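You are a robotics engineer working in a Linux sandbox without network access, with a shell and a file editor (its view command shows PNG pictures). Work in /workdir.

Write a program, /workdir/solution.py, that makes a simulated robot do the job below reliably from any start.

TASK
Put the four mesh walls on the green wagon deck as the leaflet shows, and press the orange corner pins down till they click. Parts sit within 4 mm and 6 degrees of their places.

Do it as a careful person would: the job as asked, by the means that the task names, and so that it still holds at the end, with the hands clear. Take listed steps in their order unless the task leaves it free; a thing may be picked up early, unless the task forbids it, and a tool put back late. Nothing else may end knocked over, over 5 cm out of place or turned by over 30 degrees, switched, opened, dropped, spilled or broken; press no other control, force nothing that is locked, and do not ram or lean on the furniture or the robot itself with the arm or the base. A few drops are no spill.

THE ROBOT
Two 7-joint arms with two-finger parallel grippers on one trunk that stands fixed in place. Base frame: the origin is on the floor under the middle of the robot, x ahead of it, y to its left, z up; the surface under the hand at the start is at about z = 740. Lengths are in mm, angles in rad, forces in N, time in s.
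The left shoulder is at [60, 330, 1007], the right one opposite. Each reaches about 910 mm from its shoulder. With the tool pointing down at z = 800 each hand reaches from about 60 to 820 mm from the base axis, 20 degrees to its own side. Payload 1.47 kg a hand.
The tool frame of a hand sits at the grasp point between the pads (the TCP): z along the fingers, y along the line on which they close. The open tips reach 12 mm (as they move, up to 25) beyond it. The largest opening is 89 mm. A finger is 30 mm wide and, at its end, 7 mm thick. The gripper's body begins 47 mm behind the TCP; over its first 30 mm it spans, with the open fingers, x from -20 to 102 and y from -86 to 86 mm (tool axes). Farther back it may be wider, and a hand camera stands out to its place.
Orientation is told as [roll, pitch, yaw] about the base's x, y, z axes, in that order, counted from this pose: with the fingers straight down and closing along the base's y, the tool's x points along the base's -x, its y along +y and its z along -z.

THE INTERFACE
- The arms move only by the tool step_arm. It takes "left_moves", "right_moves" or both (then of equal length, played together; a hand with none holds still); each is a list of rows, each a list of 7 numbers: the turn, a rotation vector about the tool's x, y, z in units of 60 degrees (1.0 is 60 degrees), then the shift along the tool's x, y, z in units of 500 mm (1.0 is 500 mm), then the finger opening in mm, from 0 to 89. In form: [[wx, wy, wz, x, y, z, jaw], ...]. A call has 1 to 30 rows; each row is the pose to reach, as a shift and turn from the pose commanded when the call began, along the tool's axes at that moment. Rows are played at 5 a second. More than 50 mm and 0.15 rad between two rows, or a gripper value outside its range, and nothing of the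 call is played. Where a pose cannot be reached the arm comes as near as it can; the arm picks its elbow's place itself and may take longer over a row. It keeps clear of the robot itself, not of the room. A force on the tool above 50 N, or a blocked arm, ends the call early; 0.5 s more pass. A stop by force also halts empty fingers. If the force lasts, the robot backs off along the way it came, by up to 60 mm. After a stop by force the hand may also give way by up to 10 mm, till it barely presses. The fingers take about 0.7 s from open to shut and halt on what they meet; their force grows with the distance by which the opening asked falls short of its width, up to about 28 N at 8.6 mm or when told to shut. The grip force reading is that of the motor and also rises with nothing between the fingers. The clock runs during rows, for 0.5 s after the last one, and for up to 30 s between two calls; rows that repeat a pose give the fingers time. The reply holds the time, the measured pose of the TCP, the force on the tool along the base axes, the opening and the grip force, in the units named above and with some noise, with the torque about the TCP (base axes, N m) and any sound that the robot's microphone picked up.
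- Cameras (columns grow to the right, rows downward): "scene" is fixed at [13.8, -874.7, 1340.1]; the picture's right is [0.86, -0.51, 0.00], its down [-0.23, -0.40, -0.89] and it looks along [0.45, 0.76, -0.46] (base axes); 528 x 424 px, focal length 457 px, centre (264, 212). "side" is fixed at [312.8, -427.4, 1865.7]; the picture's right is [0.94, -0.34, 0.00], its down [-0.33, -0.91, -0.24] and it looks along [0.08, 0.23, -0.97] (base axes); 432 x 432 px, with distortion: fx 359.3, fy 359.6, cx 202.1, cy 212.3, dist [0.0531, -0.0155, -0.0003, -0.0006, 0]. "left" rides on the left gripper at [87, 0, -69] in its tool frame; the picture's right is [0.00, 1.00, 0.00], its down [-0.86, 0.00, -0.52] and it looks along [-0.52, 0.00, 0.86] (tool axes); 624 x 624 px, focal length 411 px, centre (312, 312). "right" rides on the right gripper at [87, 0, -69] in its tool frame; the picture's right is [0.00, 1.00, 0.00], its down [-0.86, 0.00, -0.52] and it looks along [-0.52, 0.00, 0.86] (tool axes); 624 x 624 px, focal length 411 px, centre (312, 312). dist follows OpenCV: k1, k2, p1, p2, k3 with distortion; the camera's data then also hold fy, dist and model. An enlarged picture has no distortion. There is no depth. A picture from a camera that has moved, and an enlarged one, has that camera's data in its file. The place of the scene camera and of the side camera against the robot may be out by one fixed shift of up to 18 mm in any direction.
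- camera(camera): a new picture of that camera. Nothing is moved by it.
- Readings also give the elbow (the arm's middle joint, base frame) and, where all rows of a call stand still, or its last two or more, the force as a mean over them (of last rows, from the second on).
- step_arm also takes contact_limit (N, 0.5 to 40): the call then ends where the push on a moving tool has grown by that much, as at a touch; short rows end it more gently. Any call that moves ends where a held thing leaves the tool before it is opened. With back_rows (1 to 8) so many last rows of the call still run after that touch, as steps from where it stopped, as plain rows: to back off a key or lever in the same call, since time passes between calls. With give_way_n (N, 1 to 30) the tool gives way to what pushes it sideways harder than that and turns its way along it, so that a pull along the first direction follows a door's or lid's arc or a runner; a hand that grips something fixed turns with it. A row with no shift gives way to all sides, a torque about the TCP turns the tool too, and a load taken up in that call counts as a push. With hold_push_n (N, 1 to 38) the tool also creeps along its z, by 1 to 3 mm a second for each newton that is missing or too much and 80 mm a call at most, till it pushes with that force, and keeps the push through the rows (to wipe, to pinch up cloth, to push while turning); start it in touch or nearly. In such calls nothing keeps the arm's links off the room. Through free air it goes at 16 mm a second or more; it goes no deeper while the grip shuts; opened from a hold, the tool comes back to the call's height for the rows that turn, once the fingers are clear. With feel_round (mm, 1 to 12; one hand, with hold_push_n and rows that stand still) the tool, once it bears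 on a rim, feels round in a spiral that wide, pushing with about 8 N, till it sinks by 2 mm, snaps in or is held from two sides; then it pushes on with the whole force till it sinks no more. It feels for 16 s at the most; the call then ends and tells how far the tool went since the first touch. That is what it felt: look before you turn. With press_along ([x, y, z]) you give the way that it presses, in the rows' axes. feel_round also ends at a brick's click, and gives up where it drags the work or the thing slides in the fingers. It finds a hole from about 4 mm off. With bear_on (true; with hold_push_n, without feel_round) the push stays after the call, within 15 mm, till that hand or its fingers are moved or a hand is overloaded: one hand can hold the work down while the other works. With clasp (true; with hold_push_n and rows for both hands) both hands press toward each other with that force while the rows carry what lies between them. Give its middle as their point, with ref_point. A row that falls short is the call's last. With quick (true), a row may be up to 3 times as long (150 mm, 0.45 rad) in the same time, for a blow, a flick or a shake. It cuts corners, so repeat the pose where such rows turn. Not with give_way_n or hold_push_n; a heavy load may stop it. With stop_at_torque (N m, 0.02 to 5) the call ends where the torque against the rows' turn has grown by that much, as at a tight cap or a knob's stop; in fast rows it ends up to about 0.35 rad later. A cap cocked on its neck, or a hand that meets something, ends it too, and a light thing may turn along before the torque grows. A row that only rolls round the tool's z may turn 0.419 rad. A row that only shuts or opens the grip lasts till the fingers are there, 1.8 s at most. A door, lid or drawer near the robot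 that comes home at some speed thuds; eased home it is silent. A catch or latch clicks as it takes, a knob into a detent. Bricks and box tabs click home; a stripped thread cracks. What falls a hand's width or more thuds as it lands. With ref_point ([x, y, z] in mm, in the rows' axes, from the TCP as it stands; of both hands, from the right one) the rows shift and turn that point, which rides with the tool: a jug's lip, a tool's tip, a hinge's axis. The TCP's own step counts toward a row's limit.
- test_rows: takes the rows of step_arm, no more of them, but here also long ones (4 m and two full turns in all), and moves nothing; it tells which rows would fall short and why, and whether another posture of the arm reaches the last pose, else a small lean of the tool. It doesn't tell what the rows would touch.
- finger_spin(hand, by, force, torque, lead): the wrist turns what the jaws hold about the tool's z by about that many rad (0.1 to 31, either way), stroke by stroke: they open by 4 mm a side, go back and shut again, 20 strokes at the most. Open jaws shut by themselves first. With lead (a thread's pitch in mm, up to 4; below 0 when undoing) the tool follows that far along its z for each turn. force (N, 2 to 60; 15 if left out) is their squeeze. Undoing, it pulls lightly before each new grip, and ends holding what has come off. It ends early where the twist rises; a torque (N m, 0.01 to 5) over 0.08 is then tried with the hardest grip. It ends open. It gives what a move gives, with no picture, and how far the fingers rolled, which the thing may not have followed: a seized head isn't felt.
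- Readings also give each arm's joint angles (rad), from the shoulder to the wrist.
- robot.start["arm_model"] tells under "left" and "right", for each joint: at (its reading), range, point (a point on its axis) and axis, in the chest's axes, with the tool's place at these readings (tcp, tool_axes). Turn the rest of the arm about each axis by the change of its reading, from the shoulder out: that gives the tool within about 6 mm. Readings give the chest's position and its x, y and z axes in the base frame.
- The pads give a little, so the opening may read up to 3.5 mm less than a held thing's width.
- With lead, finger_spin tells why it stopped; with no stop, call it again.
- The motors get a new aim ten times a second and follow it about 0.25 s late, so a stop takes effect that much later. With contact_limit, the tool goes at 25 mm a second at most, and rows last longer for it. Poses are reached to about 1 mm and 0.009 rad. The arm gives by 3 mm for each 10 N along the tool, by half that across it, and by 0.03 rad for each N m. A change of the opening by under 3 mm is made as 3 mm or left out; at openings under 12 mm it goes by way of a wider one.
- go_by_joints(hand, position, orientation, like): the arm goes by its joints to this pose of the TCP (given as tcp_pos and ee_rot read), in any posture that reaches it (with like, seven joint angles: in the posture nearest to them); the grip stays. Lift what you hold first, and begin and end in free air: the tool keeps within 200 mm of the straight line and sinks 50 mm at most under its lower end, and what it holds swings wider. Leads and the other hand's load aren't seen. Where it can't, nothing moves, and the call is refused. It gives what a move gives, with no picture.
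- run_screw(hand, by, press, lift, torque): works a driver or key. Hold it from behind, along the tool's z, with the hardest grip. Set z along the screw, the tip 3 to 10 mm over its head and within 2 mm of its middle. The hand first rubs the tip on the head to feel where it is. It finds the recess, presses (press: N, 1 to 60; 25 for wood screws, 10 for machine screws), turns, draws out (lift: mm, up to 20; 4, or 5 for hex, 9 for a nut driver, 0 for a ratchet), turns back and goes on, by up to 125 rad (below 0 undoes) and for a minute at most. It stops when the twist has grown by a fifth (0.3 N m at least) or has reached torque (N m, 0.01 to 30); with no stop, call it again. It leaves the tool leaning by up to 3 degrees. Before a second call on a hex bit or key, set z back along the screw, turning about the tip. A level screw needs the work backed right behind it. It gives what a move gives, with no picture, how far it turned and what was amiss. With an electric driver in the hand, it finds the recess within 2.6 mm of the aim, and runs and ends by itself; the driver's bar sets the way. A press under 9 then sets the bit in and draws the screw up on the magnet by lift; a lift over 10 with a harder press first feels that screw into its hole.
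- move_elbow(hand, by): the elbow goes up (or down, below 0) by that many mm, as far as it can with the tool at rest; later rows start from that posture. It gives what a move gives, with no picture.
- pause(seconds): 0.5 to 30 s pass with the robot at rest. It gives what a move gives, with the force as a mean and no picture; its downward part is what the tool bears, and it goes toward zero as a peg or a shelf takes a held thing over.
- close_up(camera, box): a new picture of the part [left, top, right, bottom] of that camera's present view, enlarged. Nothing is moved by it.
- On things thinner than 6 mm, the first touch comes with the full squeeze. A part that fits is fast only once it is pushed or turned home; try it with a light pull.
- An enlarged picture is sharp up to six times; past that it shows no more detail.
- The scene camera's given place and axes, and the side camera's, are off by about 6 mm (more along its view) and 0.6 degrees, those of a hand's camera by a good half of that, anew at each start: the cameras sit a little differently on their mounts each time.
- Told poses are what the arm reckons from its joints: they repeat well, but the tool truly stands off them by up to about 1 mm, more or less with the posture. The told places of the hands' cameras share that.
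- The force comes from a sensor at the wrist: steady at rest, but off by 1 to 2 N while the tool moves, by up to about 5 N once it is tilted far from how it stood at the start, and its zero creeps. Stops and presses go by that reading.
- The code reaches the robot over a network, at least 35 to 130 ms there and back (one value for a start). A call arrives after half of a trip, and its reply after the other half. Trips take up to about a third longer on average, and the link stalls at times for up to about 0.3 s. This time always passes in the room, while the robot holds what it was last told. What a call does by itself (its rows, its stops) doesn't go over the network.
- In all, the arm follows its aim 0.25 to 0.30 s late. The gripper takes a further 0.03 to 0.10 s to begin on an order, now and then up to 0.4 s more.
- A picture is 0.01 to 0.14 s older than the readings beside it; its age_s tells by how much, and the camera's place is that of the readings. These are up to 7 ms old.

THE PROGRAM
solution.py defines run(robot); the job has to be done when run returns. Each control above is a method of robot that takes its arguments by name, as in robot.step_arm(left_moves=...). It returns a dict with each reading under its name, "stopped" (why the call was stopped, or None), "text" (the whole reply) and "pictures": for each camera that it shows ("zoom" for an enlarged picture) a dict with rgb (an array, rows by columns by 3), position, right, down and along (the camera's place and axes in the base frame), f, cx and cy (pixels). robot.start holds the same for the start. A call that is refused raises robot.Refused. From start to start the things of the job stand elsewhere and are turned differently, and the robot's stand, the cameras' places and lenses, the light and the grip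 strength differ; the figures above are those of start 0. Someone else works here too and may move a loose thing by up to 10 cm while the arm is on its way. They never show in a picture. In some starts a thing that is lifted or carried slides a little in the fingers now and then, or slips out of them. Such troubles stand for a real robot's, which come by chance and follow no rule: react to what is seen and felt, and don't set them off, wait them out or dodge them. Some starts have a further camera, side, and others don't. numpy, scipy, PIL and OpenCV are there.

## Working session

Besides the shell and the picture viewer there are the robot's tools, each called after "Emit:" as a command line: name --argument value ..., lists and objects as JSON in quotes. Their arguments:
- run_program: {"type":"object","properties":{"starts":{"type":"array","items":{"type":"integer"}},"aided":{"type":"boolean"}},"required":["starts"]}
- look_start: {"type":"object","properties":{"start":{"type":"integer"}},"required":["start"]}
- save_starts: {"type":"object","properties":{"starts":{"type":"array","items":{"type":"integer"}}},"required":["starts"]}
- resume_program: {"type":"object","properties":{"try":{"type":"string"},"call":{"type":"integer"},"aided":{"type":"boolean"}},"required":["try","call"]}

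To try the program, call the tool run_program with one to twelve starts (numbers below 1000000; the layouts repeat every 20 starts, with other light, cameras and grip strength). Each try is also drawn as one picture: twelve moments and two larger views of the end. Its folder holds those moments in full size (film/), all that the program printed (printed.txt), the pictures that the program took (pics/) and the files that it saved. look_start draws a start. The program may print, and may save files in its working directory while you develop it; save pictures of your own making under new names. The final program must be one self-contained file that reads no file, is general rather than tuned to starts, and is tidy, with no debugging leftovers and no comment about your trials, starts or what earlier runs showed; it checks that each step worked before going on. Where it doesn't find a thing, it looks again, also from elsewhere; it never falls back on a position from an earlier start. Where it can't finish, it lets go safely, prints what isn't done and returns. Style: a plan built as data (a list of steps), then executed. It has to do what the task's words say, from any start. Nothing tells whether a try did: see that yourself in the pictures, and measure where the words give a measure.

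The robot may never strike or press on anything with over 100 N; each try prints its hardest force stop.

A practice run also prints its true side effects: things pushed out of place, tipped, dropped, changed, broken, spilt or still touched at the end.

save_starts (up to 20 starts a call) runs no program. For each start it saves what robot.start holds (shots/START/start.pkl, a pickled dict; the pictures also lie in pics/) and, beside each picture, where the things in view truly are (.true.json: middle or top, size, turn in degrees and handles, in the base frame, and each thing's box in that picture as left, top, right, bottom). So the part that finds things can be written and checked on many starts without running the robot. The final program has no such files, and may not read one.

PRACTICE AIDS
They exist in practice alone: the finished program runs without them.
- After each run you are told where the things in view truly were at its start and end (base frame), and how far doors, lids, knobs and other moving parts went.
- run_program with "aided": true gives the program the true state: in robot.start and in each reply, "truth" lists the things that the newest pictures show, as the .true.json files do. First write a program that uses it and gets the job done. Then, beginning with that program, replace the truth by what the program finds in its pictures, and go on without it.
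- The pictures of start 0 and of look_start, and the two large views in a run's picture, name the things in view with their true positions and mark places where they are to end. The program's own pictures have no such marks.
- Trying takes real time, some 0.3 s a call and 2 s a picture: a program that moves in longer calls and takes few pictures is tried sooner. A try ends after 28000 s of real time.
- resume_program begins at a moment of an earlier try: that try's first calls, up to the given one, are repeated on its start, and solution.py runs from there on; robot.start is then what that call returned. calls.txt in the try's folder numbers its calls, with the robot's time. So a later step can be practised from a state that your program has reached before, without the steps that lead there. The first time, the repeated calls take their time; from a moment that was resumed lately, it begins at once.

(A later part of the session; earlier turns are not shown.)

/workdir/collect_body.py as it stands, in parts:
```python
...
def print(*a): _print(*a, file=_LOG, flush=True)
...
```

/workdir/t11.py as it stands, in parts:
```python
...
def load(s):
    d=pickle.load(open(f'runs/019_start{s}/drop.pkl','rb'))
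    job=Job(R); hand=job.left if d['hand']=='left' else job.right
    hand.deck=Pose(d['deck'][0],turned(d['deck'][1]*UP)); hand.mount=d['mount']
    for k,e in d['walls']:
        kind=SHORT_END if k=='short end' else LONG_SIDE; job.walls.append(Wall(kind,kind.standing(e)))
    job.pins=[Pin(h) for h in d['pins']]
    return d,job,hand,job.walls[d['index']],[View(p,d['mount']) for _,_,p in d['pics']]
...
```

Emit:
run_program --starts '[100,101,102,103,104,105,106,107,108,109,110,111]'

```text
start 100: the program ran to its end; ended at 547 s after 389 calls; force stops 0; side effects: none; picture: runs/062_start100/film.png
truly, at the start (base frame, mm): short mesh end middle [419.0, 185.0, 811.0], turned 0.0 degrees; long mesh side middle [601.0, 120.0, 811.0], turned -90.0 degrees; short mesh end middle [419.0, -385.0, 811.0], turned 0.0 degrees; long mesh side middle [601.0, -320.0, 811.0], turned -90.0 degrees; corner pin middle [358.0, 265.0, 819.0], turned -90.0 degrees; corner pin middle [448.0, 265.0, 819.0], turned -90.0 degrees; corner pin middle [358.0, -465.0, 819.0], turned -90.0 degrees; corner pin middle [448.0, -465.0, 819.0], turned -90.0 degrees; wagon deck middle [424.0, -100.0, 762.0], turned -90.0 degrees; wagon bed kit board middle [453.0, -100.0, 768.0], turned -90.0 degrees
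truly, at the end (base frame, mm): short mesh end middle [424.0, 100.0, 813.0], turned 0.0 degrees; long mesh side middle [309.0, -100.0, 813.0], turned -90.0 degrees; short mesh end middle [424.0, -300.0, 813.0], turned 0.0 degrees; long mesh side middle [539.0, -100.0, 813.0], turned -90.0 degrees; corner pin middle [309.0, 100.0, 827.0], turned -81.0 degrees; corner pin middle [539.0, 100.0, 827.0], turned -90.0 degrees; corner pin middle [309.0, -300.0, 827.0], turned -90.0 degrees; corner pin middle [539.0, -300.0, 827.0], turned -90.0 degrees
The wagon bed is assembled.

start 101: the program ran to its end; ended at 510 s after 373 calls; force stops 0; side effects: none; picture: runs/062_start101/film.png
truly, at the start (base frame, mm): short mesh end middle [419.0, 185.0, 811.0], turned 0.0 degrees; long mesh side middle [601.0, 120.0, 811.0], turned -90.0 degrees; short mesh end middle [419.0, -385.0, 811.0], turned 0.0 degrees; long mesh side middle [601.0, -320.0, 811.0], turned -90.0 degrees; corner pin middle [358.0, 265.0, 819.0], turned -90.0 degrees; corner pin middle [448.0, 265.0, 819.0], turned -90.0 degrees; corner pin middle [358.0, -465.0, 819.0], turned -90.0 degrees; corner pin middle [448.0, -465.0, 819.0], turned -90.0 degrees; wagon deck middle [424.0, -100.0, 762.0], turned -90.0 degrees; wagon bed kit board middle [453.0, -100.0, 768.0], turned -90.0 degrees; wagon bed leaflet middle [897.0, -211.0, 873.0], turned -97.0 degrees
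truly, at the end (base frame, mm): short mesh end middle [425.0, 100.0, 813.0], turned 0.0 degrees; long mesh side middle [309.0, -100.0, 813.0], turned -90.0 degrees; short mesh end middle [424.0, -300.0, 813.0], turned 0.0 degrees; long mesh side middle [539.0, -100.0, 813.0], turned -90.0 degrees; corner pin middle [309.0, 100.0, 827.0], turned -90.0 degrees; corner pin middle [539.0, 100.0, 827.0], turned -90.0 degrees; corner pin middle [309.0, -300.0, 827.0], turned -90.0 degrees; corner pin middle [539.0, -300.0, 827.0], turned -90.0 degrees
The wagon bed is assembled.

start 102: the program ran to its end; ended at 535 s after 390 calls; force stops 0; side effects: none; picture: runs/062_start102/film.png
truly, at the start (base frame, mm): short mesh end middle [369.0, 285.0, 811.0], turned 0.0 degrees; long mesh side middle [551.0, 220.0, 811.0], turned -90.0 degrees; short mesh end middle [369.0, -285.0, 811.0], turned 0.0 degrees; long mesh side middle [551.0, -220.0, 811.0], turned -90.0 degrees; corner pin middle [308.0, 365.0, 819.0], turned -90.0 degrees; corner pin middle [398.0, 365.0, 819.0], turned -90.0 degrees; corner pin middle [308.0, -365.0, 819.0], turned -90.0 degrees; corner pin middle [398.0, -365.0, 819.0], turned -90.0 degrees; wagon deck middle [374.0, 0.0, 762.0], turned -90.0 degrees; wagon bed kit board middle [403.0, 0.0, 768.0], turned -90.0 degrees
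truly, at the end (base frame, mm): short mesh end middle [375.0, 200.0, 813.0], turned 0.0 degrees; long mesh side middle [259.0, 0.0, 813.0], turned -90.0 degrees; short mesh end middle [374.0, -200.0, 813.0], turned 0.0 degrees; long mesh side middle [489.0, 0.0, 813.0], turned -90.0 degrees; corner pin middle [259.0, 200.0, 827.0], turned -90.0 degrees; corner pin middle [489.0, 200.0, 827.0], turned -100.0 degrees; corner pin middle [259.0, -200.0, 827.0], turned -90.0 degrees; corner pin middle [489.0, -200.0, 827.0], turned -90.0 degrees
The wagon bed is assembled.

start 103: the program ran to its end; ended at 533 s after 373 calls; force stops 0; side effects: none; picture: runs/062_start103/film.png
truly, at the start (base frame, mm): short mesh end middle [369.0, 235.0, 811.0], turned 0.0 degrees; long mesh side middle [551.0, 170.0, 811.0], turned -90.0 degrees; short mesh end middle [369.0, -335.0, 811.0], turned 0.0 degrees; long mesh side middle [551.0, -270.0, 811.0], turned -90.0 degrees; corner pin middle [308.0, 315.0, 819.0], turned -90.0 degrees; corner pin middle [398.0, 315.0, 819.0], turned -90.0 degrees; corner pin middle [308.0, -415.0, 819.0], turned -90.0 degrees; corner pin middle [398.0, -415.0, 819.0], turned -90.0 degrees; wagon deck middle [374.0, -50.0, 762.0], turned -90.0 degrees; wagon bed kit board middle [403.0, -50.0, 768.0], turned -90.0 degrees
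truly, at the end (base frame, mm): short mesh end middle [374.0, 150.0, 813.0], turned 0.0 degrees; long mesh side middle [259.0, -50.0, 813.0], turned -90.0 degrees; short mesh end middle [374.0, -250.0, 813.0], turned 0.0 degrees; long mesh side middle [489.0, -50.0, 814.0], turned -90.0 degrees; corner pin middle [259.0, 150.0, 827.0], turned -90.0 degrees; corner pin middle [489.0, 150.0, 827.0], turned -90.0 degrees; corner pin middle [259.0, -250.0, 827.0], turned -90.0 degrees; corner pin middle [489.0, -250.0, 827.0], turned -90.0 degrees
The wagon bed is assembled.

start 104: the program ran to its end; ended at 560 s after 416 calls; force stops 0; side effects: none; picture: runs/062_start104/film.png
truly, at the start (base frame, mm): short mesh end middle [369.0, 285.0, 811.0], turned 0.0 degrees; long mesh side middle [551.0, 220.0, 811.0], turned -90.0 degrees; short mesh end middle [369.0, -285.0, 811.0], turned 0.0 degrees; long mesh side middle [551.0, -220.0, 811.0], turned -90.0 degrees; corner pin middle [308.0, 365.0, 819.0], turned -90.0 degrees; corner pin middle [398.0, 365.0, 819.0], turned -90.0 degrees; corner pin middle [308.0, -365.0, 819.0], turned -90.0 degrees; corner pin middle [398.0, -365.0, 819.0], turned -90.0 degrees; wagon deck middle [374.0, 0.0, 762.0], turned -90.0 degrees; wagon bed kit board middle [403.0, 0.0, 768.0], turned -90.0 degrees
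truly, at the end (base frame, mm): short mesh end middle [374.0, 200.0, 813.0], turned 0.0 degrees; long mesh side middle [489.0, 0.0, 814.0], turned -90.0 degrees; short mesh end middle [375.0, -200.0, 813.0], turned 0.0 degrees; long mesh side middle [259.0, 0.0, 813.0], turned -90.0 degrees; corner pin middle [259.0, 200.0, 827.0], turned -90.0 degrees; corner pin middle [489.0, 200.0, 827.0], turned -90.0 degrees; corner pin middle [259.0, -200.0, 827.0], turned -90.0 degrees; corner pin middle [489.0, -200.0, 827.0], turned -89.0 degrees
The wagon bed is assembled.

start 105: the program ran to its end; ended at 532 s after 386 calls; force stops 0; side effects: none; picture: runs/062_start105/film.png
truly, at the start (base frame, mm): short mesh end middle [419.0, 385.0, 811.0], turned 0.0 degrees; long mesh side middle [601.0, 320.0, 811.0], turned -90.0 degrees; short mesh end middle [419.0, -185.0, 811.0], turned 0.0 degrees; long mesh side middle [601.0, -120.0, 811.0], turned -90.0 degrees; corner pin middle [358.0, 465.0, 819.0], turned -90.0 degrees; corner pin middle [448.0, 465.0, 819.0], turned -90.0 degrees; corner pin middle [358.0, -265.0, 819.0], turned -90.0 degrees; corner pin middle [448.0, -265.0, 819.0], turned -90.0 degrees; wagon deck middle [424.0, 100.0, 762.0], turned -90.0 degrees; wagon bed kit board middle [453.0, 100.0, 768.0], turned -90.0 degrees
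truly, at the end (base frame, mm): short mesh end middle [424.0, 300.0, 813.0], turned 0.0 degrees; long mesh side middle [539.0, 100.0, 813.0], turned -90.0 degrees; short mesh end middle [424.0, -99.0, 813.0], turned 0.0 degrees; long mesh side middle [309.0, 100.0, 813.0], turned -90.0 degrees; corner pin middle [309.0, 300.0, 827.0], turned -90.0 degrees; corner pin middle [539.0, 300.0, 827.0], turned -89.0 degrees; corner pin middle [309.0, -100.0, 827.0], turned -90.0 degrees; corner pin middle [539.0, -100.0, 827.0], turned -90.0 degrees
The wagon bed is assembled.

start 106: the program ran to its end; ended at 526 s after 368 calls; force stops 0; side effects: none; picture: runs/062_start106/film.png
truly, at the start (base frame, mm): short mesh end middle [369.0, 385.0, 811.0], turned 0.0 degrees; long mesh side middle [551.0, 320.0, 811.0], turned -90.0 degrees; short mesh end middle [369.0, -185.0, 811.0], turned 0.0 degrees; long mesh side middle [551.0, -120.0, 811.0], turned -90.0 degrees; corner pin middle [308.0, 465.0, 819.0], turned -90.0 degrees; corner pin middle [398.0, 465.0, 819.0], turned -90.0 degrees; corner pin middle [308.0, -265.0, 819.0], turned -90.0 degrees; corner pin middle [398.0, -265.0, 819.0], turned -90.0 degrees; wagon deck middle [374.0, 100.0, 762.0], turned -90.0 degrees; wagon bed kit board middle [403.0, 100.0, 768.0], turned -90.0 degrees
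truly, at the end (base frame, mm): short mesh end middle [375.0, 300.0, 813.0], turned 0.0 degrees; long mesh side middle [489.0, 100.0, 814.0], turned -90.0 degrees; short mesh end middle [374.0, -100.0, 813.0], turned 0.0 degrees; long mesh side middle [259.0, 100.0, 813.0], turned -90.0 degrees; corner pin middle [259.0, 300.0, 827.0], turned -90.0 degrees; corner pin middle [489.0, 300.0, 827.0], turned -90.0 degrees; corner pin middle [259.0, -100.0, 827.0], turned -90.0 degrees; corner pin middle [489.0, -100.0, 827.0], turned -90.0 degrees
The wagon bed is assembled.

start 107: the program ran to its end; ended at 535 s after 385 calls; force stops 0; side effects: none; picture: runs/062_start107/film.png
truly, at the start (base frame, mm): short mesh end middle [369.0, 285.0, 811.0], turned 0.0 degrees; long mesh side middle [551.0, 220.0, 811.0], turned -90.0 degrees; short mesh end middle [369.0, -285.0, 811.0], turned 0.0 degrees; long mesh side middle [551.0, -220.0, 811.0], turned -90.0 degrees; corner pin middle [308.0, 365.0, 819.0], turned -90.0 degrees; corner pin middle [398.0, 365.0, 819.0], turned -90.0 degrees; corner pin middle [308.0, -365.0, 819.0], turned -90.0 degrees; corner pin middle [398.0, -365.0, 819.0], turned -90.0 degrees; wagon deck middle [374.0, 0.0, 762.0], turned -90.0 degrees; wagon bed kit board middle [403.0, 0.0, 768.0], turned -90.0 degrees
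truly, at the end (base frame, mm): short mesh end middle [374.0, 200.0, 813.0], turned 0.0 degrees; long mesh side middle [259.0, 0.0, 813.0], turned -90.0 degrees; short mesh end middle [375.0, -200.0, 813.0], turned 0.0 degrees; long mesh side middle [489.0, 0.0, 813.0], turned -90.0 degrees; corner pin middle [259.0, 200.0, 827.0], turned -90.0 degrees; corner pin middle [489.0, 200.0, 827.0], turned -90.0 degrees; corner pin middle [259.0, -200.0, 827.0], turned -91.0 degrees; corner pin middle [489.0, -200.0, 827.0], turned -90.0 degrees
The wagon bed is assembled.

start 108: the program ran to its end; ended at 554 s after 388 calls; force stops 0; side effects: none; picture: runs/062_start108/film.png
truly, at the start (base frame, mm): short mesh end middle [419.0, 285.0, 811.0], turned 0.0 degrees; long mesh side middle [601.0, 220.0, 811.0], turned -90.0 degrees; short mesh end middle [419.0, -285.0, 811.0], turned 0.0 degrees; long mesh side middle [601.0, -220.0, 811.0], turned -90.0 degrees; corner pin middle [358.0, 365.0, 819.0], turned -90.0 degrees; corner pin middle [448.0, 365.0, 819.0], turned -90.0 degrees; corner pin middle [358.0, -365.0, 819.0], turned -90.0 degrees; corner pin middle [448.0, -365.0, 819.0], turned -90.0 degrees; wagon deck middle [424.0, 0.0, 762.0], turned -90.0 degrees; wagon bed kit board middle [453.0, 0.0, 768.0], turned -90.0 degrees
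truly, at the end (base frame, mm): short mesh end middle [424.0, 200.0, 813.0], turned 0.0 degrees; long mesh side middle [309.0, 0.0, 813.0], turned -90.0 degrees; short mesh end middle [424.0, -200.0, 813.0], turned 0.0 degrees; long mesh side middle [539.0, 0.0, 814.0], turned -90.0 degrees; corner pin middle [309.0, 200.0, 827.0], turned -91.0 degrees; corner pin middle [539.0, 200.0, 827.0], turned -90.0 degrees; corner pin middle [309.0, -200.0, 827.0], turned -90.0 degrees; corner pin middle [539.0, -200.0, 827.0], turned -90.0 degrees
The wagon bed is assembled.

start 109: the program ran to its end; ended at 529 s after 388 calls; force stops 0; side effects: none; picture: runs/062_start109/film.png
truly, at the start (base frame, mm): short mesh end middle [369.0, 185.0, 811.0], turned 0.0 degrees; long mesh side middle [551.0, 120.0, 811.0], turned -90.0 degrees; short mesh end middle [369.0, -385.0, 811.0], turned 0.0 degrees; long mesh side middle [551.0, -320.0, 811.0], turned -90.0 degrees; corner pin middle [308.0, 265.0, 819.0], turned -90.0 degrees; corner pin middle [398.0, 265.0, 819.0], turned -90.0 degrees; corner pin middle [308.0, -465.0, 819.0], turned -90.0 degrees; corner pin middle [398.0, -465.0, 819.0], turned -90.0 degrees; wagon deck middle [374.0, -100.0, 762.0], turned -90.0 degrees; wagon bed kit board middle [403.0, -100.0, 768.0], turned -90.0 degrees
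truly, at the end (base frame, mm): short mesh end middle [374.0, 100.0, 813.0], turned 0.0 degrees; long mesh side middle [259.0, -100.0, 813.0], turned -90.0 degrees; short mesh end middle [375.0, -300.0, 813.0], turned 0.0 degrees; long mesh side middle [489.0, -100.0, 814.0], turned -90.0 degrees; corner pin middle [259.0, 100.0, 827.0], turned -91.0 degrees; corner pin middle [489.0, 100.0, 827.0], turned -102.0 degrees; corner pin middle [259.0, -300.0, 827.0], turned -90.0 degrees; corner pin middle [489.0, -300.0, 827.0], turned -90.0 degrees
The wagon bed is assembled.

start 110: the program ran to its end; ended at 534 s after 371 calls; force stops 0; side effects: none; picture: runs/062_start110/film.png
truly, at the start (base frame, mm): short mesh end middle [369.0, 385.0, 811.0], turned 0.0 degrees; long mesh side middle [551.0, 320.0, 811.0], turned -90.0 degrees; short mesh end middle [369.0, -185.0, 811.0], turned 0.0 degrees; long mesh side middle [551.0, -120.0, 811.0], turned -90.0 degrees; corner pin middle [308.0, 465.0, 819.0], turned -90.0 degrees; corner pin middle [398.0, 465.0, 819.0], turned -90.0 degrees; corner pin middle [308.0, -265.0, 819.0], turned -90.0 degrees; corner pin middle [398.0, -265.0, 819.0], turned -90.0 degrees; wagon deck middle [374.0, 100.0, 762.0], turned -90.0 degrees; wagon bed kit board middle [403.0, 100.0, 768.0], turned -90.0 degrees
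truly, at the end (base frame, mm): short mesh end middle [374.0, 300.0, 813.0], turned 0.0 degrees; long mesh side middle [489.0, 100.0, 813.0], turned -90.0 degrees; short mesh end middle [374.0, -100.0, 813.0], turned 0.0 degrees; long mesh side middle [259.0, 100.0, 813.0], turned -90.0 degrees; corner pin middle [259.0, 300.0, 827.0], turned -84.0 degrees; corner pin middle [489.0, 300.0, 827.0], turned -89.0 degrees; corner pin middle [259.0, -100.0, 827.0], turned -78.0 degrees; corner pin middle [489.0, -100.0, 827.0], turned -90.0 degrees
The wagon bed is assembled.

start 111: the program ran to its end; ended at 535 s after 391 calls; force stops 0; side effects: none; picture: runs/062_start111/film.png
truly, at the start (base frame, mm): short mesh end middle [369.0, 185.0, 811.0], turned 0.0 degrees; long mesh side middle [551.0, 120.0, 811.0], turned -90.0 degrees; short mesh end middle [369.0, -385.0, 811.0], turned 0.0 degrees; long mesh side middle [551.0, -320.0, 811.0], turned -90.0 degrees; corner pin middle [308.0, 265.0, 819.0], turned -90.0 degrees; corner pin middle [398.0, 265.0, 819.0], turned -90.0 degrees; corner pin middle [308.0, -465.0, 819.0], turned -90.0 degrees; corner pin middle [398.0, -465.0, 819.0], turned -90.0 degrees; wagon deck middle [374.0, -100.0, 762.0], turned -90.0 degrees; wagon bed kit board middle [403.0, -100.0, 768.0], turned -90.0 degrees
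truly, at the end (base frame, mm): short mesh end middle [374.0, 100.0, 813.0], turned 0.0 degrees; long mesh side middle [259.0, -100.0, 813.0], turned -90.0 degrees; short mesh end middle [374.0, -300.0, 813.0], turned 0.0 degrees; long mesh side middle [489.0, -100.0, 814.0], turned -90.0 degrees; corner pin middle [259.0, 100.0, 827.0], turned -90.0 degrees; corner pin middle [489.0, 100.0, 827.0], turned -90.0 degrees; corner pin middle [259.0, -300.0, 827.0], turned -90.0 degrees; corner pin middle [489.0, -300.0, 827.0], turned -90.0 degrees
The wagon bed is assembled.
```

```bash
cd /workdir; for d in runs/062_start1*; do echo "$d clicks $(grep -c 'heard:.*\(snap\|click\)' $d/log.txt) thud $(grep -c 'thud' $d/log.txt) trouble $(grep -c TROUBLE $d/log.txt) short $(grep -c SHORT $d/log.txt) none $(grep -c 'pinpoint.*-> None' $d/log.txt) tipnone $(grep -c 'spot_tip.*-> None' $d/log.txt) press $(grep -c 'press_pin.*True' $d/log.txt)/$(grep -c 'press_pin' $d/log.txt) maxF $(grep -o 'F \[[^]]*\]' $d/log.txt | tr -d 'F[],' | awk '{f=sqrt($1*$1+$2*$2+$3*$3); if(f>m)m=f} END{print m}')"; done; python - <<'E'
import json,glob
f=sorted(glob.glob('shots/0/pics/*true.json'))[0]
d=json.load(open(f)); 
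T=d['things'] if isinstance(d,dict) else d
print(d.keys() if isinstance(d,dict) else '')
for t in T:
    if 'pin' in json.dumps(t): print(json.dumps(t)[:600]); break
E
```

```text
runs/062_start100 clicks 4 thud 0 trouble 0 short 0 none 0 tipnone 0 press 4/4 maxF 19.6148
runs/062_start101 clicks 4 thud 0 trouble 0 short 0 none 0 tipnone 0 press 4/4 maxF 24.9898
runs/062_start102 clicks 4 thud 0 trouble 0 short 0 none 0 tipnone 0 press 4/4 maxF 30.5603
runs/062_start103 clicks 4 thud 0 trouble 0 short 0 none 0 tipnone 0 press 4/4 maxF 23.2448
runs/062_start104 clicks 4 thud 0 trouble 0 short 0 none 0 tipnone 0 press 4/4 maxF 25.9309
runs/062_start105 clicks 4 thud 0 trouble 0 short 0 none 0 tipnone 0 press 4/4 maxF 26.1647
runs/062_start106 clicks 4 thud 0 trouble 0 short 0 none 0 tipnone 0 press 4/4 maxF 26.7916
runs/062_start107 clicks 4 thud 0 trouble 0 short 0 none 0 tipnone 0 press 4/4 maxF 23.4902
runs/062_start108 clicks 4 thud 0 trouble 0 short 1 none 0 tipnone 0 press 4/4 maxF 26.9015
runs/062_start109 clicks 4 thud 0 trouble 0 short 0 none 0 tipnone 0 press 4/4 maxF 22.858
runs/062_start110 clicks 4 thud 0 trouble 0 short 0 none 0 tipnone 0 press 4/4 maxF 24.4223
runs/062_start111 clicks 4 thud 0 trouble 0 short 0 none 0 tipnone 0 press 4/4 maxF 27.4412
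dict_keys(['time_s', 'things'])
{"name": "corner pin", "centre": [358.0, 265.0, 819.0], "size": [20.0, 20.0, 134.0], "yaw": -90.0, "tilt": 0, "foot_top_z": [752.0, 885.0], "box": [497, 146, 562, 186]}
```

View /workdir/runs/062_start110/film.png

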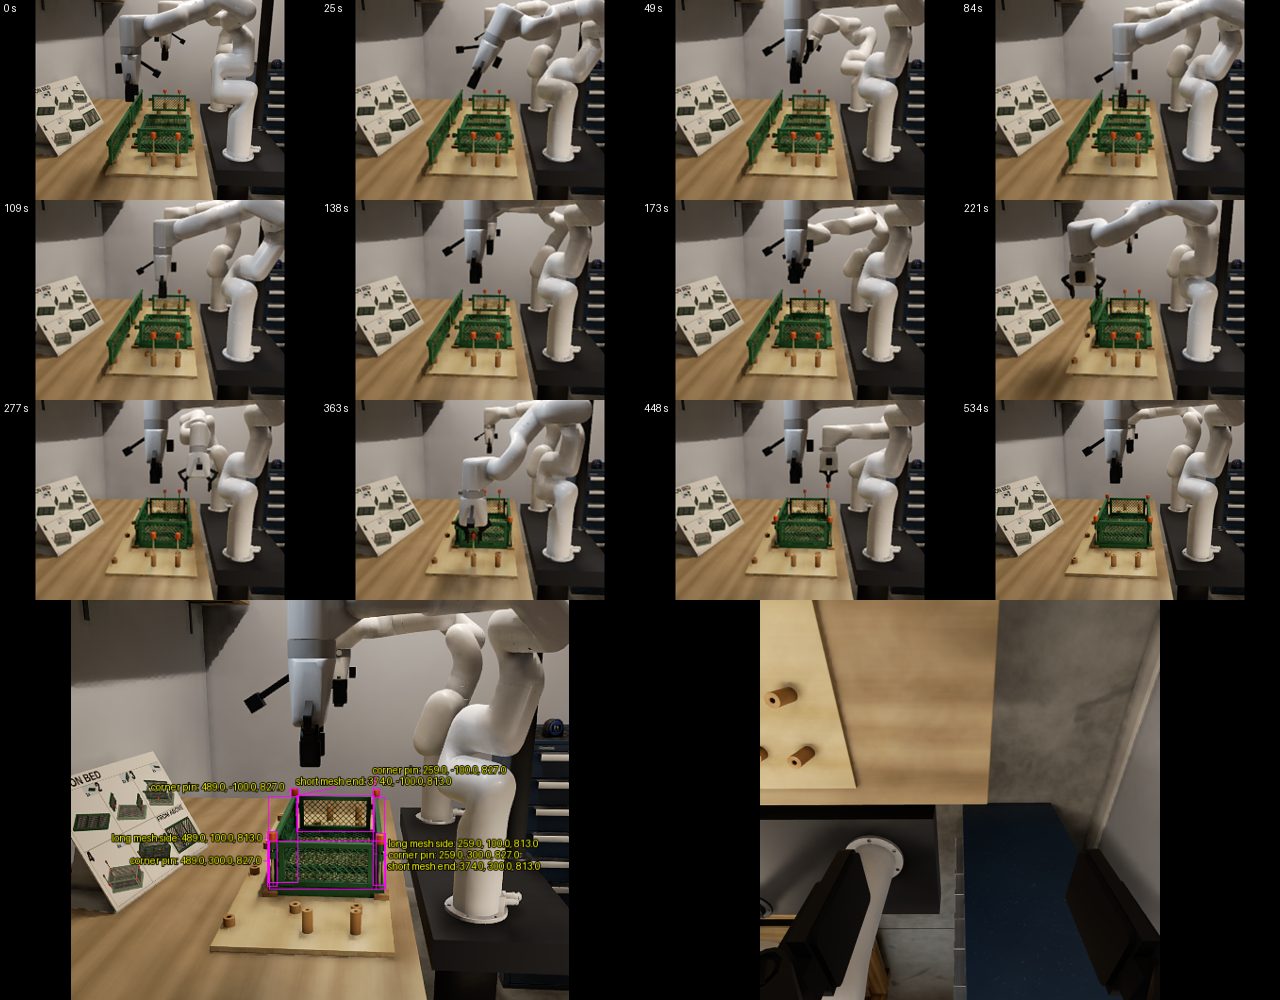

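Emit:
run_program --starts '[112,113,114,115,116,117,118,119,120,121,122,123]'

```text
start 112: the program ran to its end; ended at 555 s after 383 calls; force stops 0; side effects: none; picture: runs/063_start112/film.png
truly, at the start (base frame, mm): short mesh end middle [369.0, 335.0, 811.0], turned 0.0 degrees; long mesh side middle [551.0, 270.0, 811.0], turned -90.0 degrees; short mesh end middle [369.0, -235.0, 811.0], turned 0.0 degrees; long mesh side middle [551.0, -170.0, 811.0], turned -90.0 degrees; corner pin middle [308.0, 415.0, 819.0], turned -90.0 degrees; corner pin middle [398.0, 415.0, 819.0], turned -90.0 degrees; corner pin middle [308.0, -315.0, 819.0], turned -90.0 degrees; corner pin middle [398.0, -315.0, 819.0], turned -90.0 degrees; wagon deck middle [374.0, 50.0, 762.0], turned -90.0 degrees; wagon bed kit board middle [403.0, 50.0, 768.0], turned -90.0 degrees
truly, at the end (base frame, mm): short mesh end middle [374.0, 251.0, 813.0], turned 0.0 degrees; long mesh side middle [489.0, 50.0, 813.0], turned -90.0 degrees; short mesh end middle [374.0, -150.0, 813.0], turned 0.0 degrees; long mesh side middle [259.0, 50.0, 813.0], turned -90.0 degrees; corner pin middle [259.0, 250.0, 827.0], turned -90.0 degrees; corner pin middle [489.0, 250.0, 827.0], turned -90.0 degrees; corner pin middle [259.0, -150.0, 827.0], turned -90.0 degrees; corner pin middle [489.0, -150.0, 827.0], turned -90.0 degrees
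The wagon bed is assembled.

start 113: the program ran to its end; ended at 544 s after 381 calls; force stops 0; side effects: none; picture: runs/063_start113/film.png
truly, at the start (base frame, mm): short mesh end middle [369.0, 335.0, 811.0], turned 0.0 degrees; long mesh side middle [551.0, 270.0, 811.0], turned -90.0 degrees; short mesh end middle [369.0, -235.0, 811.0], turned 0.0 degrees; long mesh side middle [551.0, -170.0, 811.0], turned -90.0 degrees; corner pin middle [308.0, 415.0, 819.0], turned -90.0 degrees; corner pin middle [398.0, 415.0, 819.0], turned -90.0 degrees; corner pin middle [308.0, -315.0, 819.0], turned -90.0 degrees; corner pin middle [398.0, -315.0, 819.0], turned -90.0 degrees; wagon deck middle [374.0, 50.0, 762.0], turned -90.0 degrees; wagon bed kit board middle [403.0, 50.0, 768.0], turned -90.0 degrees; wagon bed leaflet middle [831.0, 125.0, 873.0], turned -80.0 degrees
truly, at the end (base frame, mm): short mesh end middle [374.0, 250.0, 813.0], turned 0.0 degrees; long mesh side middle [489.0, 50.0, 814.0], turned -90.0 degrees; short mesh end middle [375.0, -150.0, 813.0], turned 0.0 degrees; long mesh side middle [259.0, 50.0, 813.0], turned -90.0 degrees; corner pin middle [259.0, 250.0, 827.0], turned -90.0 degrees; corner pin middle [489.0, 250.0, 827.0], turned -90.0 degrees; corner pin middle [259.0, -150.0, 827.0], turned -90.0 degrees; corner pin middle [489.0, -150.0, 827.0], turned -90.0 degrees
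The wagon bed is assembled.

start 114: the program ran to its end; ended at 521 s after 374 calls; force stops 0; side effects: none; picture: runs/063_start114/film.png
truly, at the start (base frame, mm): short mesh end middle [469.0, 335.0, 811.0], turned 0.0 degrees; long mesh side middle [651.0, 270.0, 811.0], turned -90.0 degrees; short mesh end middle [469.0, -235.0, 811.0], turned 0.0 degrees; long mesh side middle [651.0, -170.0, 811.0], turned -90.0 degrees; corner pin middle [408.0, 415.0, 819.0], turned -90.0 degrees; corner pin middle [498.0, 415.0, 819.0], turned -90.0 degrees; corner pin middle [408.0, -315.0, 819.0], turned -90.0 degrees; corner pin middle [498.0, -315.0, 819.0], turned -90.0 degrees; wagon deck middle [474.0, 50.0, 762.0], turned -90.0 degrees; wagon bed kit board middle [503.0, 50.0, 768.0], turned -90.0 degrees
truly, at the end (base frame, mm): short mesh end middle [474.0, 250.0, 813.0], turned 0.0 degrees; long mesh side middle [589.0, 50.0, 813.0], turned -90.0 degrees; short mesh end middle [474.0, -150.0, 813.0], turned 0.0 degrees; long mesh side middle [359.0, 50.0, 813.0], turned -90.0 degrees; corner pin middle [359.0, 250.0, 827.0], turned -90.0 degrees; corner pin middle [589.0, 250.0, 827.0], turned -90.0 degrees; corner pin middle [359.0, -150.0, 827.0], turned -89.0 degrees; corner pin middle [589.0, -150.0, 827.0], turned -90.0 degrees
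The wagon bed is assembled.

start 115: the program ran to its end; ended at 552 s after 395 calls; force stops 0; side effects: none; picture: runs/063_start115/film.png
truly, at the start (base frame, mm): short mesh end middle [369.0, 285.0, 811.0], turned 0.0 degrees; long mesh side middle [551.0, 220.0, 811.0], turned -90.0 degrees; short mesh end middle [369.0, -285.0, 811.0], turned 0.0 degrees; long mesh side middle [551.0, -220.0, 811.0], turned -90.0 degrees; corner pin middle [308.0, 365.0, 819.0], turned -90.0 degrees; corner pin middle [398.0, 365.0, 819.0], turned -90.0 degrees; corner pin middle [308.0, -365.0, 819.0], turned -90.0 degrees; corner pin middle [398.0, -365.0, 819.0], turned -90.0 degrees; wagon deck middle [374.0, 0.0, 762.0], turned -90.0 degrees; wagon bed kit board middle [403.0, 0.0, 768.0], turned -90.0 degrees
truly, at the end (base frame, mm): short mesh end middle [374.0, 200.0, 813.0], turned 0.0 degrees; long mesh side middle [259.0, 0.0, 813.0], turned -90.0 degrees; short mesh end middle [375.0, -200.0, 813.0], turned 0.0 degrees; long mesh side middle [489.0, 0.0, 814.0], turned -90.0 degrees; corner pin middle [259.0, 200.0, 827.0], turned -90.0 degrees; corner pin middle [489.0, 200.0, 827.0], turned -90.0 degrees; corner pin middle [259.0, -200.0, 827.0], turned -90.0 degrees; corner pin middle [489.0, -200.0, 827.0], turned -90.0 degrees
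The wagon bed is assembled.

start 116: the program ran to its end; ended at 536 s after 390 calls; force stops 0; side effects: none; picture: runs/063_start116/film.png
truly, at the start (base frame, mm): short mesh end middle [469.0, 235.0, 811.0], turned 0.0 degrees; long mesh side middle [651.0, 170.0, 811.0], turned -90.0 degrees; short mesh end middle [469.0, -335.0, 811.0], turned 0.0 degrees; long mesh side middle [651.0, -270.0, 811.0], turned -90.0 degrees; corner pin middle [408.0, 315.0, 819.0], turned -90.0 degrees; corner pin middle [498.0, 315.0, 819.0], turned -90.0 degrees; corner pin middle [408.0, -415.0, 819.0], turned -90.0 degrees; corner pin middle [498.0, -415.0, 819.0], turned -90.0 degrees; wagon deck middle [474.0, -50.0, 762.0], turned -90.0 degrees; wagon bed kit board middle [503.0, -50.0, 768.0], turned -90.0 degrees
truly, at the end (base frame, mm): short mesh end middle [474.0, 150.0, 813.0], turned 0.0 degrees; long mesh side middle [359.0, -50.0, 813.0], turned -90.0 degrees; short mesh end middle [474.0, -250.0, 813.0], turned 0.0 degrees; long mesh side middle [589.0, -50.0, 813.0], turned -90.0 degrees; corner pin middle [359.0, 150.0, 827.0], turned -91.0 degrees; corner pin middle [589.0, 150.0, 827.0], turned -90.0 degrees; corner pin middle [359.0, -250.0, 827.0], turned -77.0 degrees; corner pin middle [589.0, -250.0, 827.0], turned -90.0 degrees
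The wagon bed is assembled.

start 117: the program ran to its end; ended at 582 s after 404 calls; force stops 0; side effects: none; picture: runs/063_start117/film.png
truly, at the start (base frame, mm): short mesh end middle [419.0, 335.0, 811.0], turned 0.0 degrees; long mesh side middle [601.0, 270.0, 811.0], turned -90.0 degrees; short mesh end middle [419.0, -235.0, 811.0], turned 0.0 degrees; long mesh side middle [601.0, -170.0, 811.0], turned -90.0 degrees; corner pin middle [358.0, 415.0, 819.0], turned -90.0 degrees; corner pin middle [448.0, 415.0, 819.0], turned -90.0 degrees; corner pin middle [358.0, -315.0, 819.0], turned -90.0 degrees; corner pin middle [448.0, -315.0, 819.0], turned -90.0 degrees; wagon deck middle [424.0, 50.0, 762.0], turned -90.0 degrees; wagon bed kit board middle [453.0, 50.0, 768.0], turned -90.0 degrees
truly, at the end (base frame, mm): short mesh end middle [424.0, 250.0, 813.0], turned 0.0 degrees; long mesh side middle [539.0, 50.0, 813.0], turned -90.0 degrees; short mesh end middle [424.0, -150.0, 813.0], turned 0.0 degrees; long mesh side middle [309.0, 50.0, 813.0], turned -90.0 degrees; corner pin middle [309.0, 250.0, 827.0], turned -81.0 degrees; corner pin middle [539.0, 250.0, 827.0], turned -90.0 degrees; corner pin middle [309.0, -150.0, 827.0], turned -78.0 degrees; corner pin middle [539.0, -150.0, 827.0], turned -90.0 degrees
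the left short end: it slipped out of the fingers
The wagon bed is assembled.

start 118: the program ran to its end; ended at 829 s after 533 calls; force stops 0; side effects: none; picture: runs/063_start118/film.png
truly, at the start (base frame, mm): short mesh end middle [369.0, 235.0, 811.0], turned 0.0 degrees; long mesh side middle [551.0, 170.0, 811.0], turned -90.0 degrees; short mesh end middle [369.0, -335.0, 811.0], turned 0.0 degrees; long mesh side middle [551.0, -270.0, 811.0], turned -90.0 degrees; corner pin middle [308.0, 315.0, 819.0], turned -90.0 degrees; corner pin middle [398.0, 315.0, 819.0], turned -90.0 degrees; corner pin middle [308.0, -415.0, 819.0], turned -90.0 degrees; corner pin middle [398.0, -415.0, 819.0], turned -90.0 degrees; wagon deck middle [374.0, -50.0, 762.0], turned -90.0 degrees; wagon bed kit board middle [403.0, -50.0, 768.0], turned -90.0 degrees
truly, at the end (base frame, mm): short mesh end middle [373.0, 150.0, 813.0], turned 0.0 degrees; long mesh side middle [259.0, -50.0, 813.0], turned -90.0 degrees; short mesh end middle [375.0, -249.0, 813.0], turned 0.0 degrees; long mesh side middle [489.0, -49.0, 813.0], turned -90.0 degrees; corner pin middle [259.0, 150.0, 827.0], turned -90.0 degrees; corner pin middle [488.0, 150.0, 827.0], turned -101.0 degrees; corner pin middle [259.0, -250.0, 827.0], turned -83.0 degrees; corner pin middle [489.0, -250.0, 827.0], turned -89.0 degrees
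the right short end: it slipped out of the fingers
the near long side: it slipped out of the fingers
The wagon bed is assembled.

start 119: the program ran to its end; ended at 538 s after 391 calls; force stops 0; side effects: none; picture: runs/063_start119/film.png
truly, at the start (base frame, mm): short mesh end middle [369.0, 335.0, 811.0], turned 0.0 degrees; long mesh side middle [551.0, 270.0, 811.0], turned -90.0 degrees; short mesh end middle [369.0, -235.0, 811.0], turned 0.0 degrees; long mesh side middle [551.0, -170.0, 811.0], turned -90.0 degrees; corner pin middle [308.0, 415.0, 819.0], turned -90.0 degrees; corner pin middle [398.0, 415.0, 819.0], turned -90.0 degrees; corner pin middle [308.0, -315.0, 819.0], turned -90.0 degrees; corner pin middle [398.0, -315.0, 819.0], turned -90.0 degrees; wagon deck middle [374.0, 50.0, 762.0], turned -90.0 degrees; wagon bed kit board middle [403.0, 50.0, 768.0], turned -90.0 degrees
truly, at the end (base frame, mm): short mesh end middle [374.0, 250.0, 813.0], turned 0.0 degrees; long mesh side middle [489.0, 50.0, 814.0], turned -90.0 degrees; short mesh end middle [374.0, -150.0, 813.0], turned 0.0 degrees; long mesh side middle [259.0, 50.0, 813.0], turned -90.0 degrees; corner pin middle [259.0, 250.0, 827.0], turned -97.0 degrees; corner pin middle [489.0, 250.0, 827.0], turned -78.0 degrees; corner pin middle [259.0, -150.0, 827.0], turned -90.0 degrees; corner pin middle [489.0, -150.0, 827.0], turned -84.0 degrees
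The wagon bed is assembled.

start 120: the program ran to its end; ended at 524 s after 368 calls; force stops 0; side effects: none; picture: runs/063_start120/film.png
truly, at the start (base frame, mm): short mesh end middle [419.0, 185.0, 811.0], turned 0.0 degrees; long mesh side middle [601.0, 120.0, 811.0], turned -90.0 degrees; short mesh end middle [419.0, -385.0, 811.0], turned 0.0 degrees; long mesh side middle [601.0, -320.0, 811.0], turned -90.0 degrees; corner pin middle [358.0, 265.0, 819.0], turned -90.0 degrees; corner pin middle [448.0, 265.0, 819.0], turned -90.0 degrees; corner pin middle [358.0, -465.0, 819.0], turned -90.0 degrees; corner pin middle [448.0, -465.0, 819.0], turned -90.0 degrees; wagon deck middle [424.0, -100.0, 762.0], turned -90.0 degrees; wagon bed kit board middle [453.0, -100.0, 768.0], turned -90.0 degrees
truly, at the end (base frame, mm): short mesh end middle [424.0, 101.0, 813.0], turned 0.0 degrees; long mesh side middle [309.0, -99.0, 813.0], turned -90.0 degrees; short mesh end middle [424.0, -300.0, 813.0], turned 0.0 degrees; long mesh side middle [539.0, -99.0, 814.0], turned -90.0 degrees; corner pin middle [309.0, 100.0, 827.0], turned -90.0 degrees; corner pin middle [539.0, 100.0, 827.0], turned -90.0 degrees; corner pin middle [309.0, -300.0, 827.0], turned -90.0 degrees; corner pin middle [539.0, -300.0, 827.0], turned -90.0 degrees
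The wagon bed is assembled.

start 121: the program ran to its end; ended at 528 s after 371 calls; force stops 0; side effects: none; picture: runs/063_start121/film.png
truly, at the start (base frame, mm): short mesh end middle [419.0, 185.0, 811.0], turned 0.0 degrees; long mesh side middle [601.0, 120.0, 811.0], turned -90.0 degrees; short mesh end middle [419.0, -385.0, 811.0], turned 0.0 degrees; long mesh side middle [601.0, -320.0, 811.0], turned -90.0 degrees; corner pin middle [358.0, 265.0, 819.0], turned -90.0 degrees; corner pin middle [448.0, 265.0, 819.0], turned -90.0 degrees; corner pin middle [358.0, -465.0, 819.0], turned -90.0 degrees; corner pin middle [448.0, -465.0, 819.0], turned -90.0 degrees; wagon deck middle [424.0, -100.0, 762.0], turned -90.0 degrees; wagon bed kit board middle [453.0, -100.0, 768.0], turned -90.0 degrees
truly, at the end (base frame, mm): short mesh end middle [424.0, 100.0, 813.0], turned 0.0 degrees; long mesh side middle [309.0, -100.0, 813.0], turned -90.0 degrees; short mesh end middle [424.0, -300.0, 813.0], turned 0.0 degrees; long mesh side middle [539.0, -100.0, 813.0], turned -90.0 degrees; corner pin middle [309.0, 100.0, 827.0], turned -90.0 degrees; corner pin middle [539.0, 100.0, 827.0], turned -89.0 degrees; corner pin middle [309.0, -300.0, 827.0], turned -90.0 degrees; corner pin middle [539.0, -300.0, 827.0], turned -90.0 degrees
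The wagon bed is assembled.

start 122: the program ran to its end; ended at 567 s after 388 calls; force stops 0; side effects: none; picture: runs/063_start122/film.png
truly, at the start (base frame, mm): short mesh end middle [369.0, 285.0, 811.0], turned 0.0 degrees; long mesh side middle [551.0, 220.0, 811.0], turned -90.0 degrees; short mesh end middle [369.0, -285.0, 811.0], turned 0.0 degrees; long mesh side middle [551.0, -220.0, 811.0], turned -90.0 degrees; corner pin middle [308.0, 365.0, 819.0], turned -90.0 degrees; corner pin middle [398.0, 365.0, 819.0], turned -90.0 degrees; corner pin middle [308.0, -365.0, 819.0], turned -90.0 degrees; corner pin middle [398.0, -365.0, 819.0], turned -90.0 degrees; wagon deck middle [374.0, 0.0, 762.0], turned -90.0 degrees; wagon bed kit board middle [403.0, 0.0, 768.0], turned -90.0 degrees
truly, at the end (base frame, mm): short mesh end middle [374.0, 200.0, 813.0], turned 0.0 degrees; long mesh side middle [259.0, 0.0, 813.0], turned -90.0 degrees; short mesh end middle [375.0, -200.0, 813.0], turned 0.0 degrees; long mesh side middle [489.0, 0.0, 814.0], turned -90.0 degrees; corner pin middle [259.0, 200.0, 827.0], turned -90.0 degrees; corner pin middle [489.0, 200.0, 827.0], turned -90.0 degrees; corner pin middle [259.0, -200.0, 827.0], turned -90.0 degrees; corner pin middle [489.0, -200.0, 827.0], turned -76.0 degrees
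The wagon bed is assembled.

start 123: the program ran to its end; ended at 513 s after 374 calls; force stops 0; side effects: none; picture: runs/063_start123/film.png
truly, at the start (base frame, mm): short mesh end middle [369.0, 235.0, 811.0], turned 0.0 degrees; long mesh side middle [551.0, 170.0, 811.0], turned -90.0 degrees; short mesh end middle [369.0, -335.0, 811.0], turned 0.0 degrees; long mesh side middle [551.0, -270.0, 811.0], turned -90.0 degrees; corner pin middle [308.0, 315.0, 819.0], turned -90.0 degrees; corner pin middle [398.0, 315.0, 819.0], turned -90.0 degrees; corner pin middle [308.0, -415.0, 819.0], turned -90.0 degrees; corner pin middle [398.0, -415.0, 819.0], turned -90.0 degrees; wagon deck middle [374.0, -50.0, 762.0], turned -90.0 degrees; wagon bed kit board middle [403.0, -50.0, 768.0], turned -90.0 degrees
truly, at the end (base frame, mm): short mesh end middle [374.0, 150.0, 813.0], turned 0.0 degrees; long mesh side middle [259.0, -50.0, 813.0], turned -90.0 degrees; short mesh end middle [375.0, -249.0, 813.0], turned 0.0 degrees; long mesh side middle [489.0, -50.0, 813.0], turned -90.0 degrees; corner pin middle [259.0, 150.0, 827.0], turned -91.0 degrees; corner pin middle [489.0, 150.0, 827.0], turned -90.0 degrees; corner pin middle [259.0, -250.0, 827.0], turned -90.0 degrees; corner pin middle [489.0, -250.0, 827.0], turned -89.0 degrees
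The wagon bed is assembled.
```

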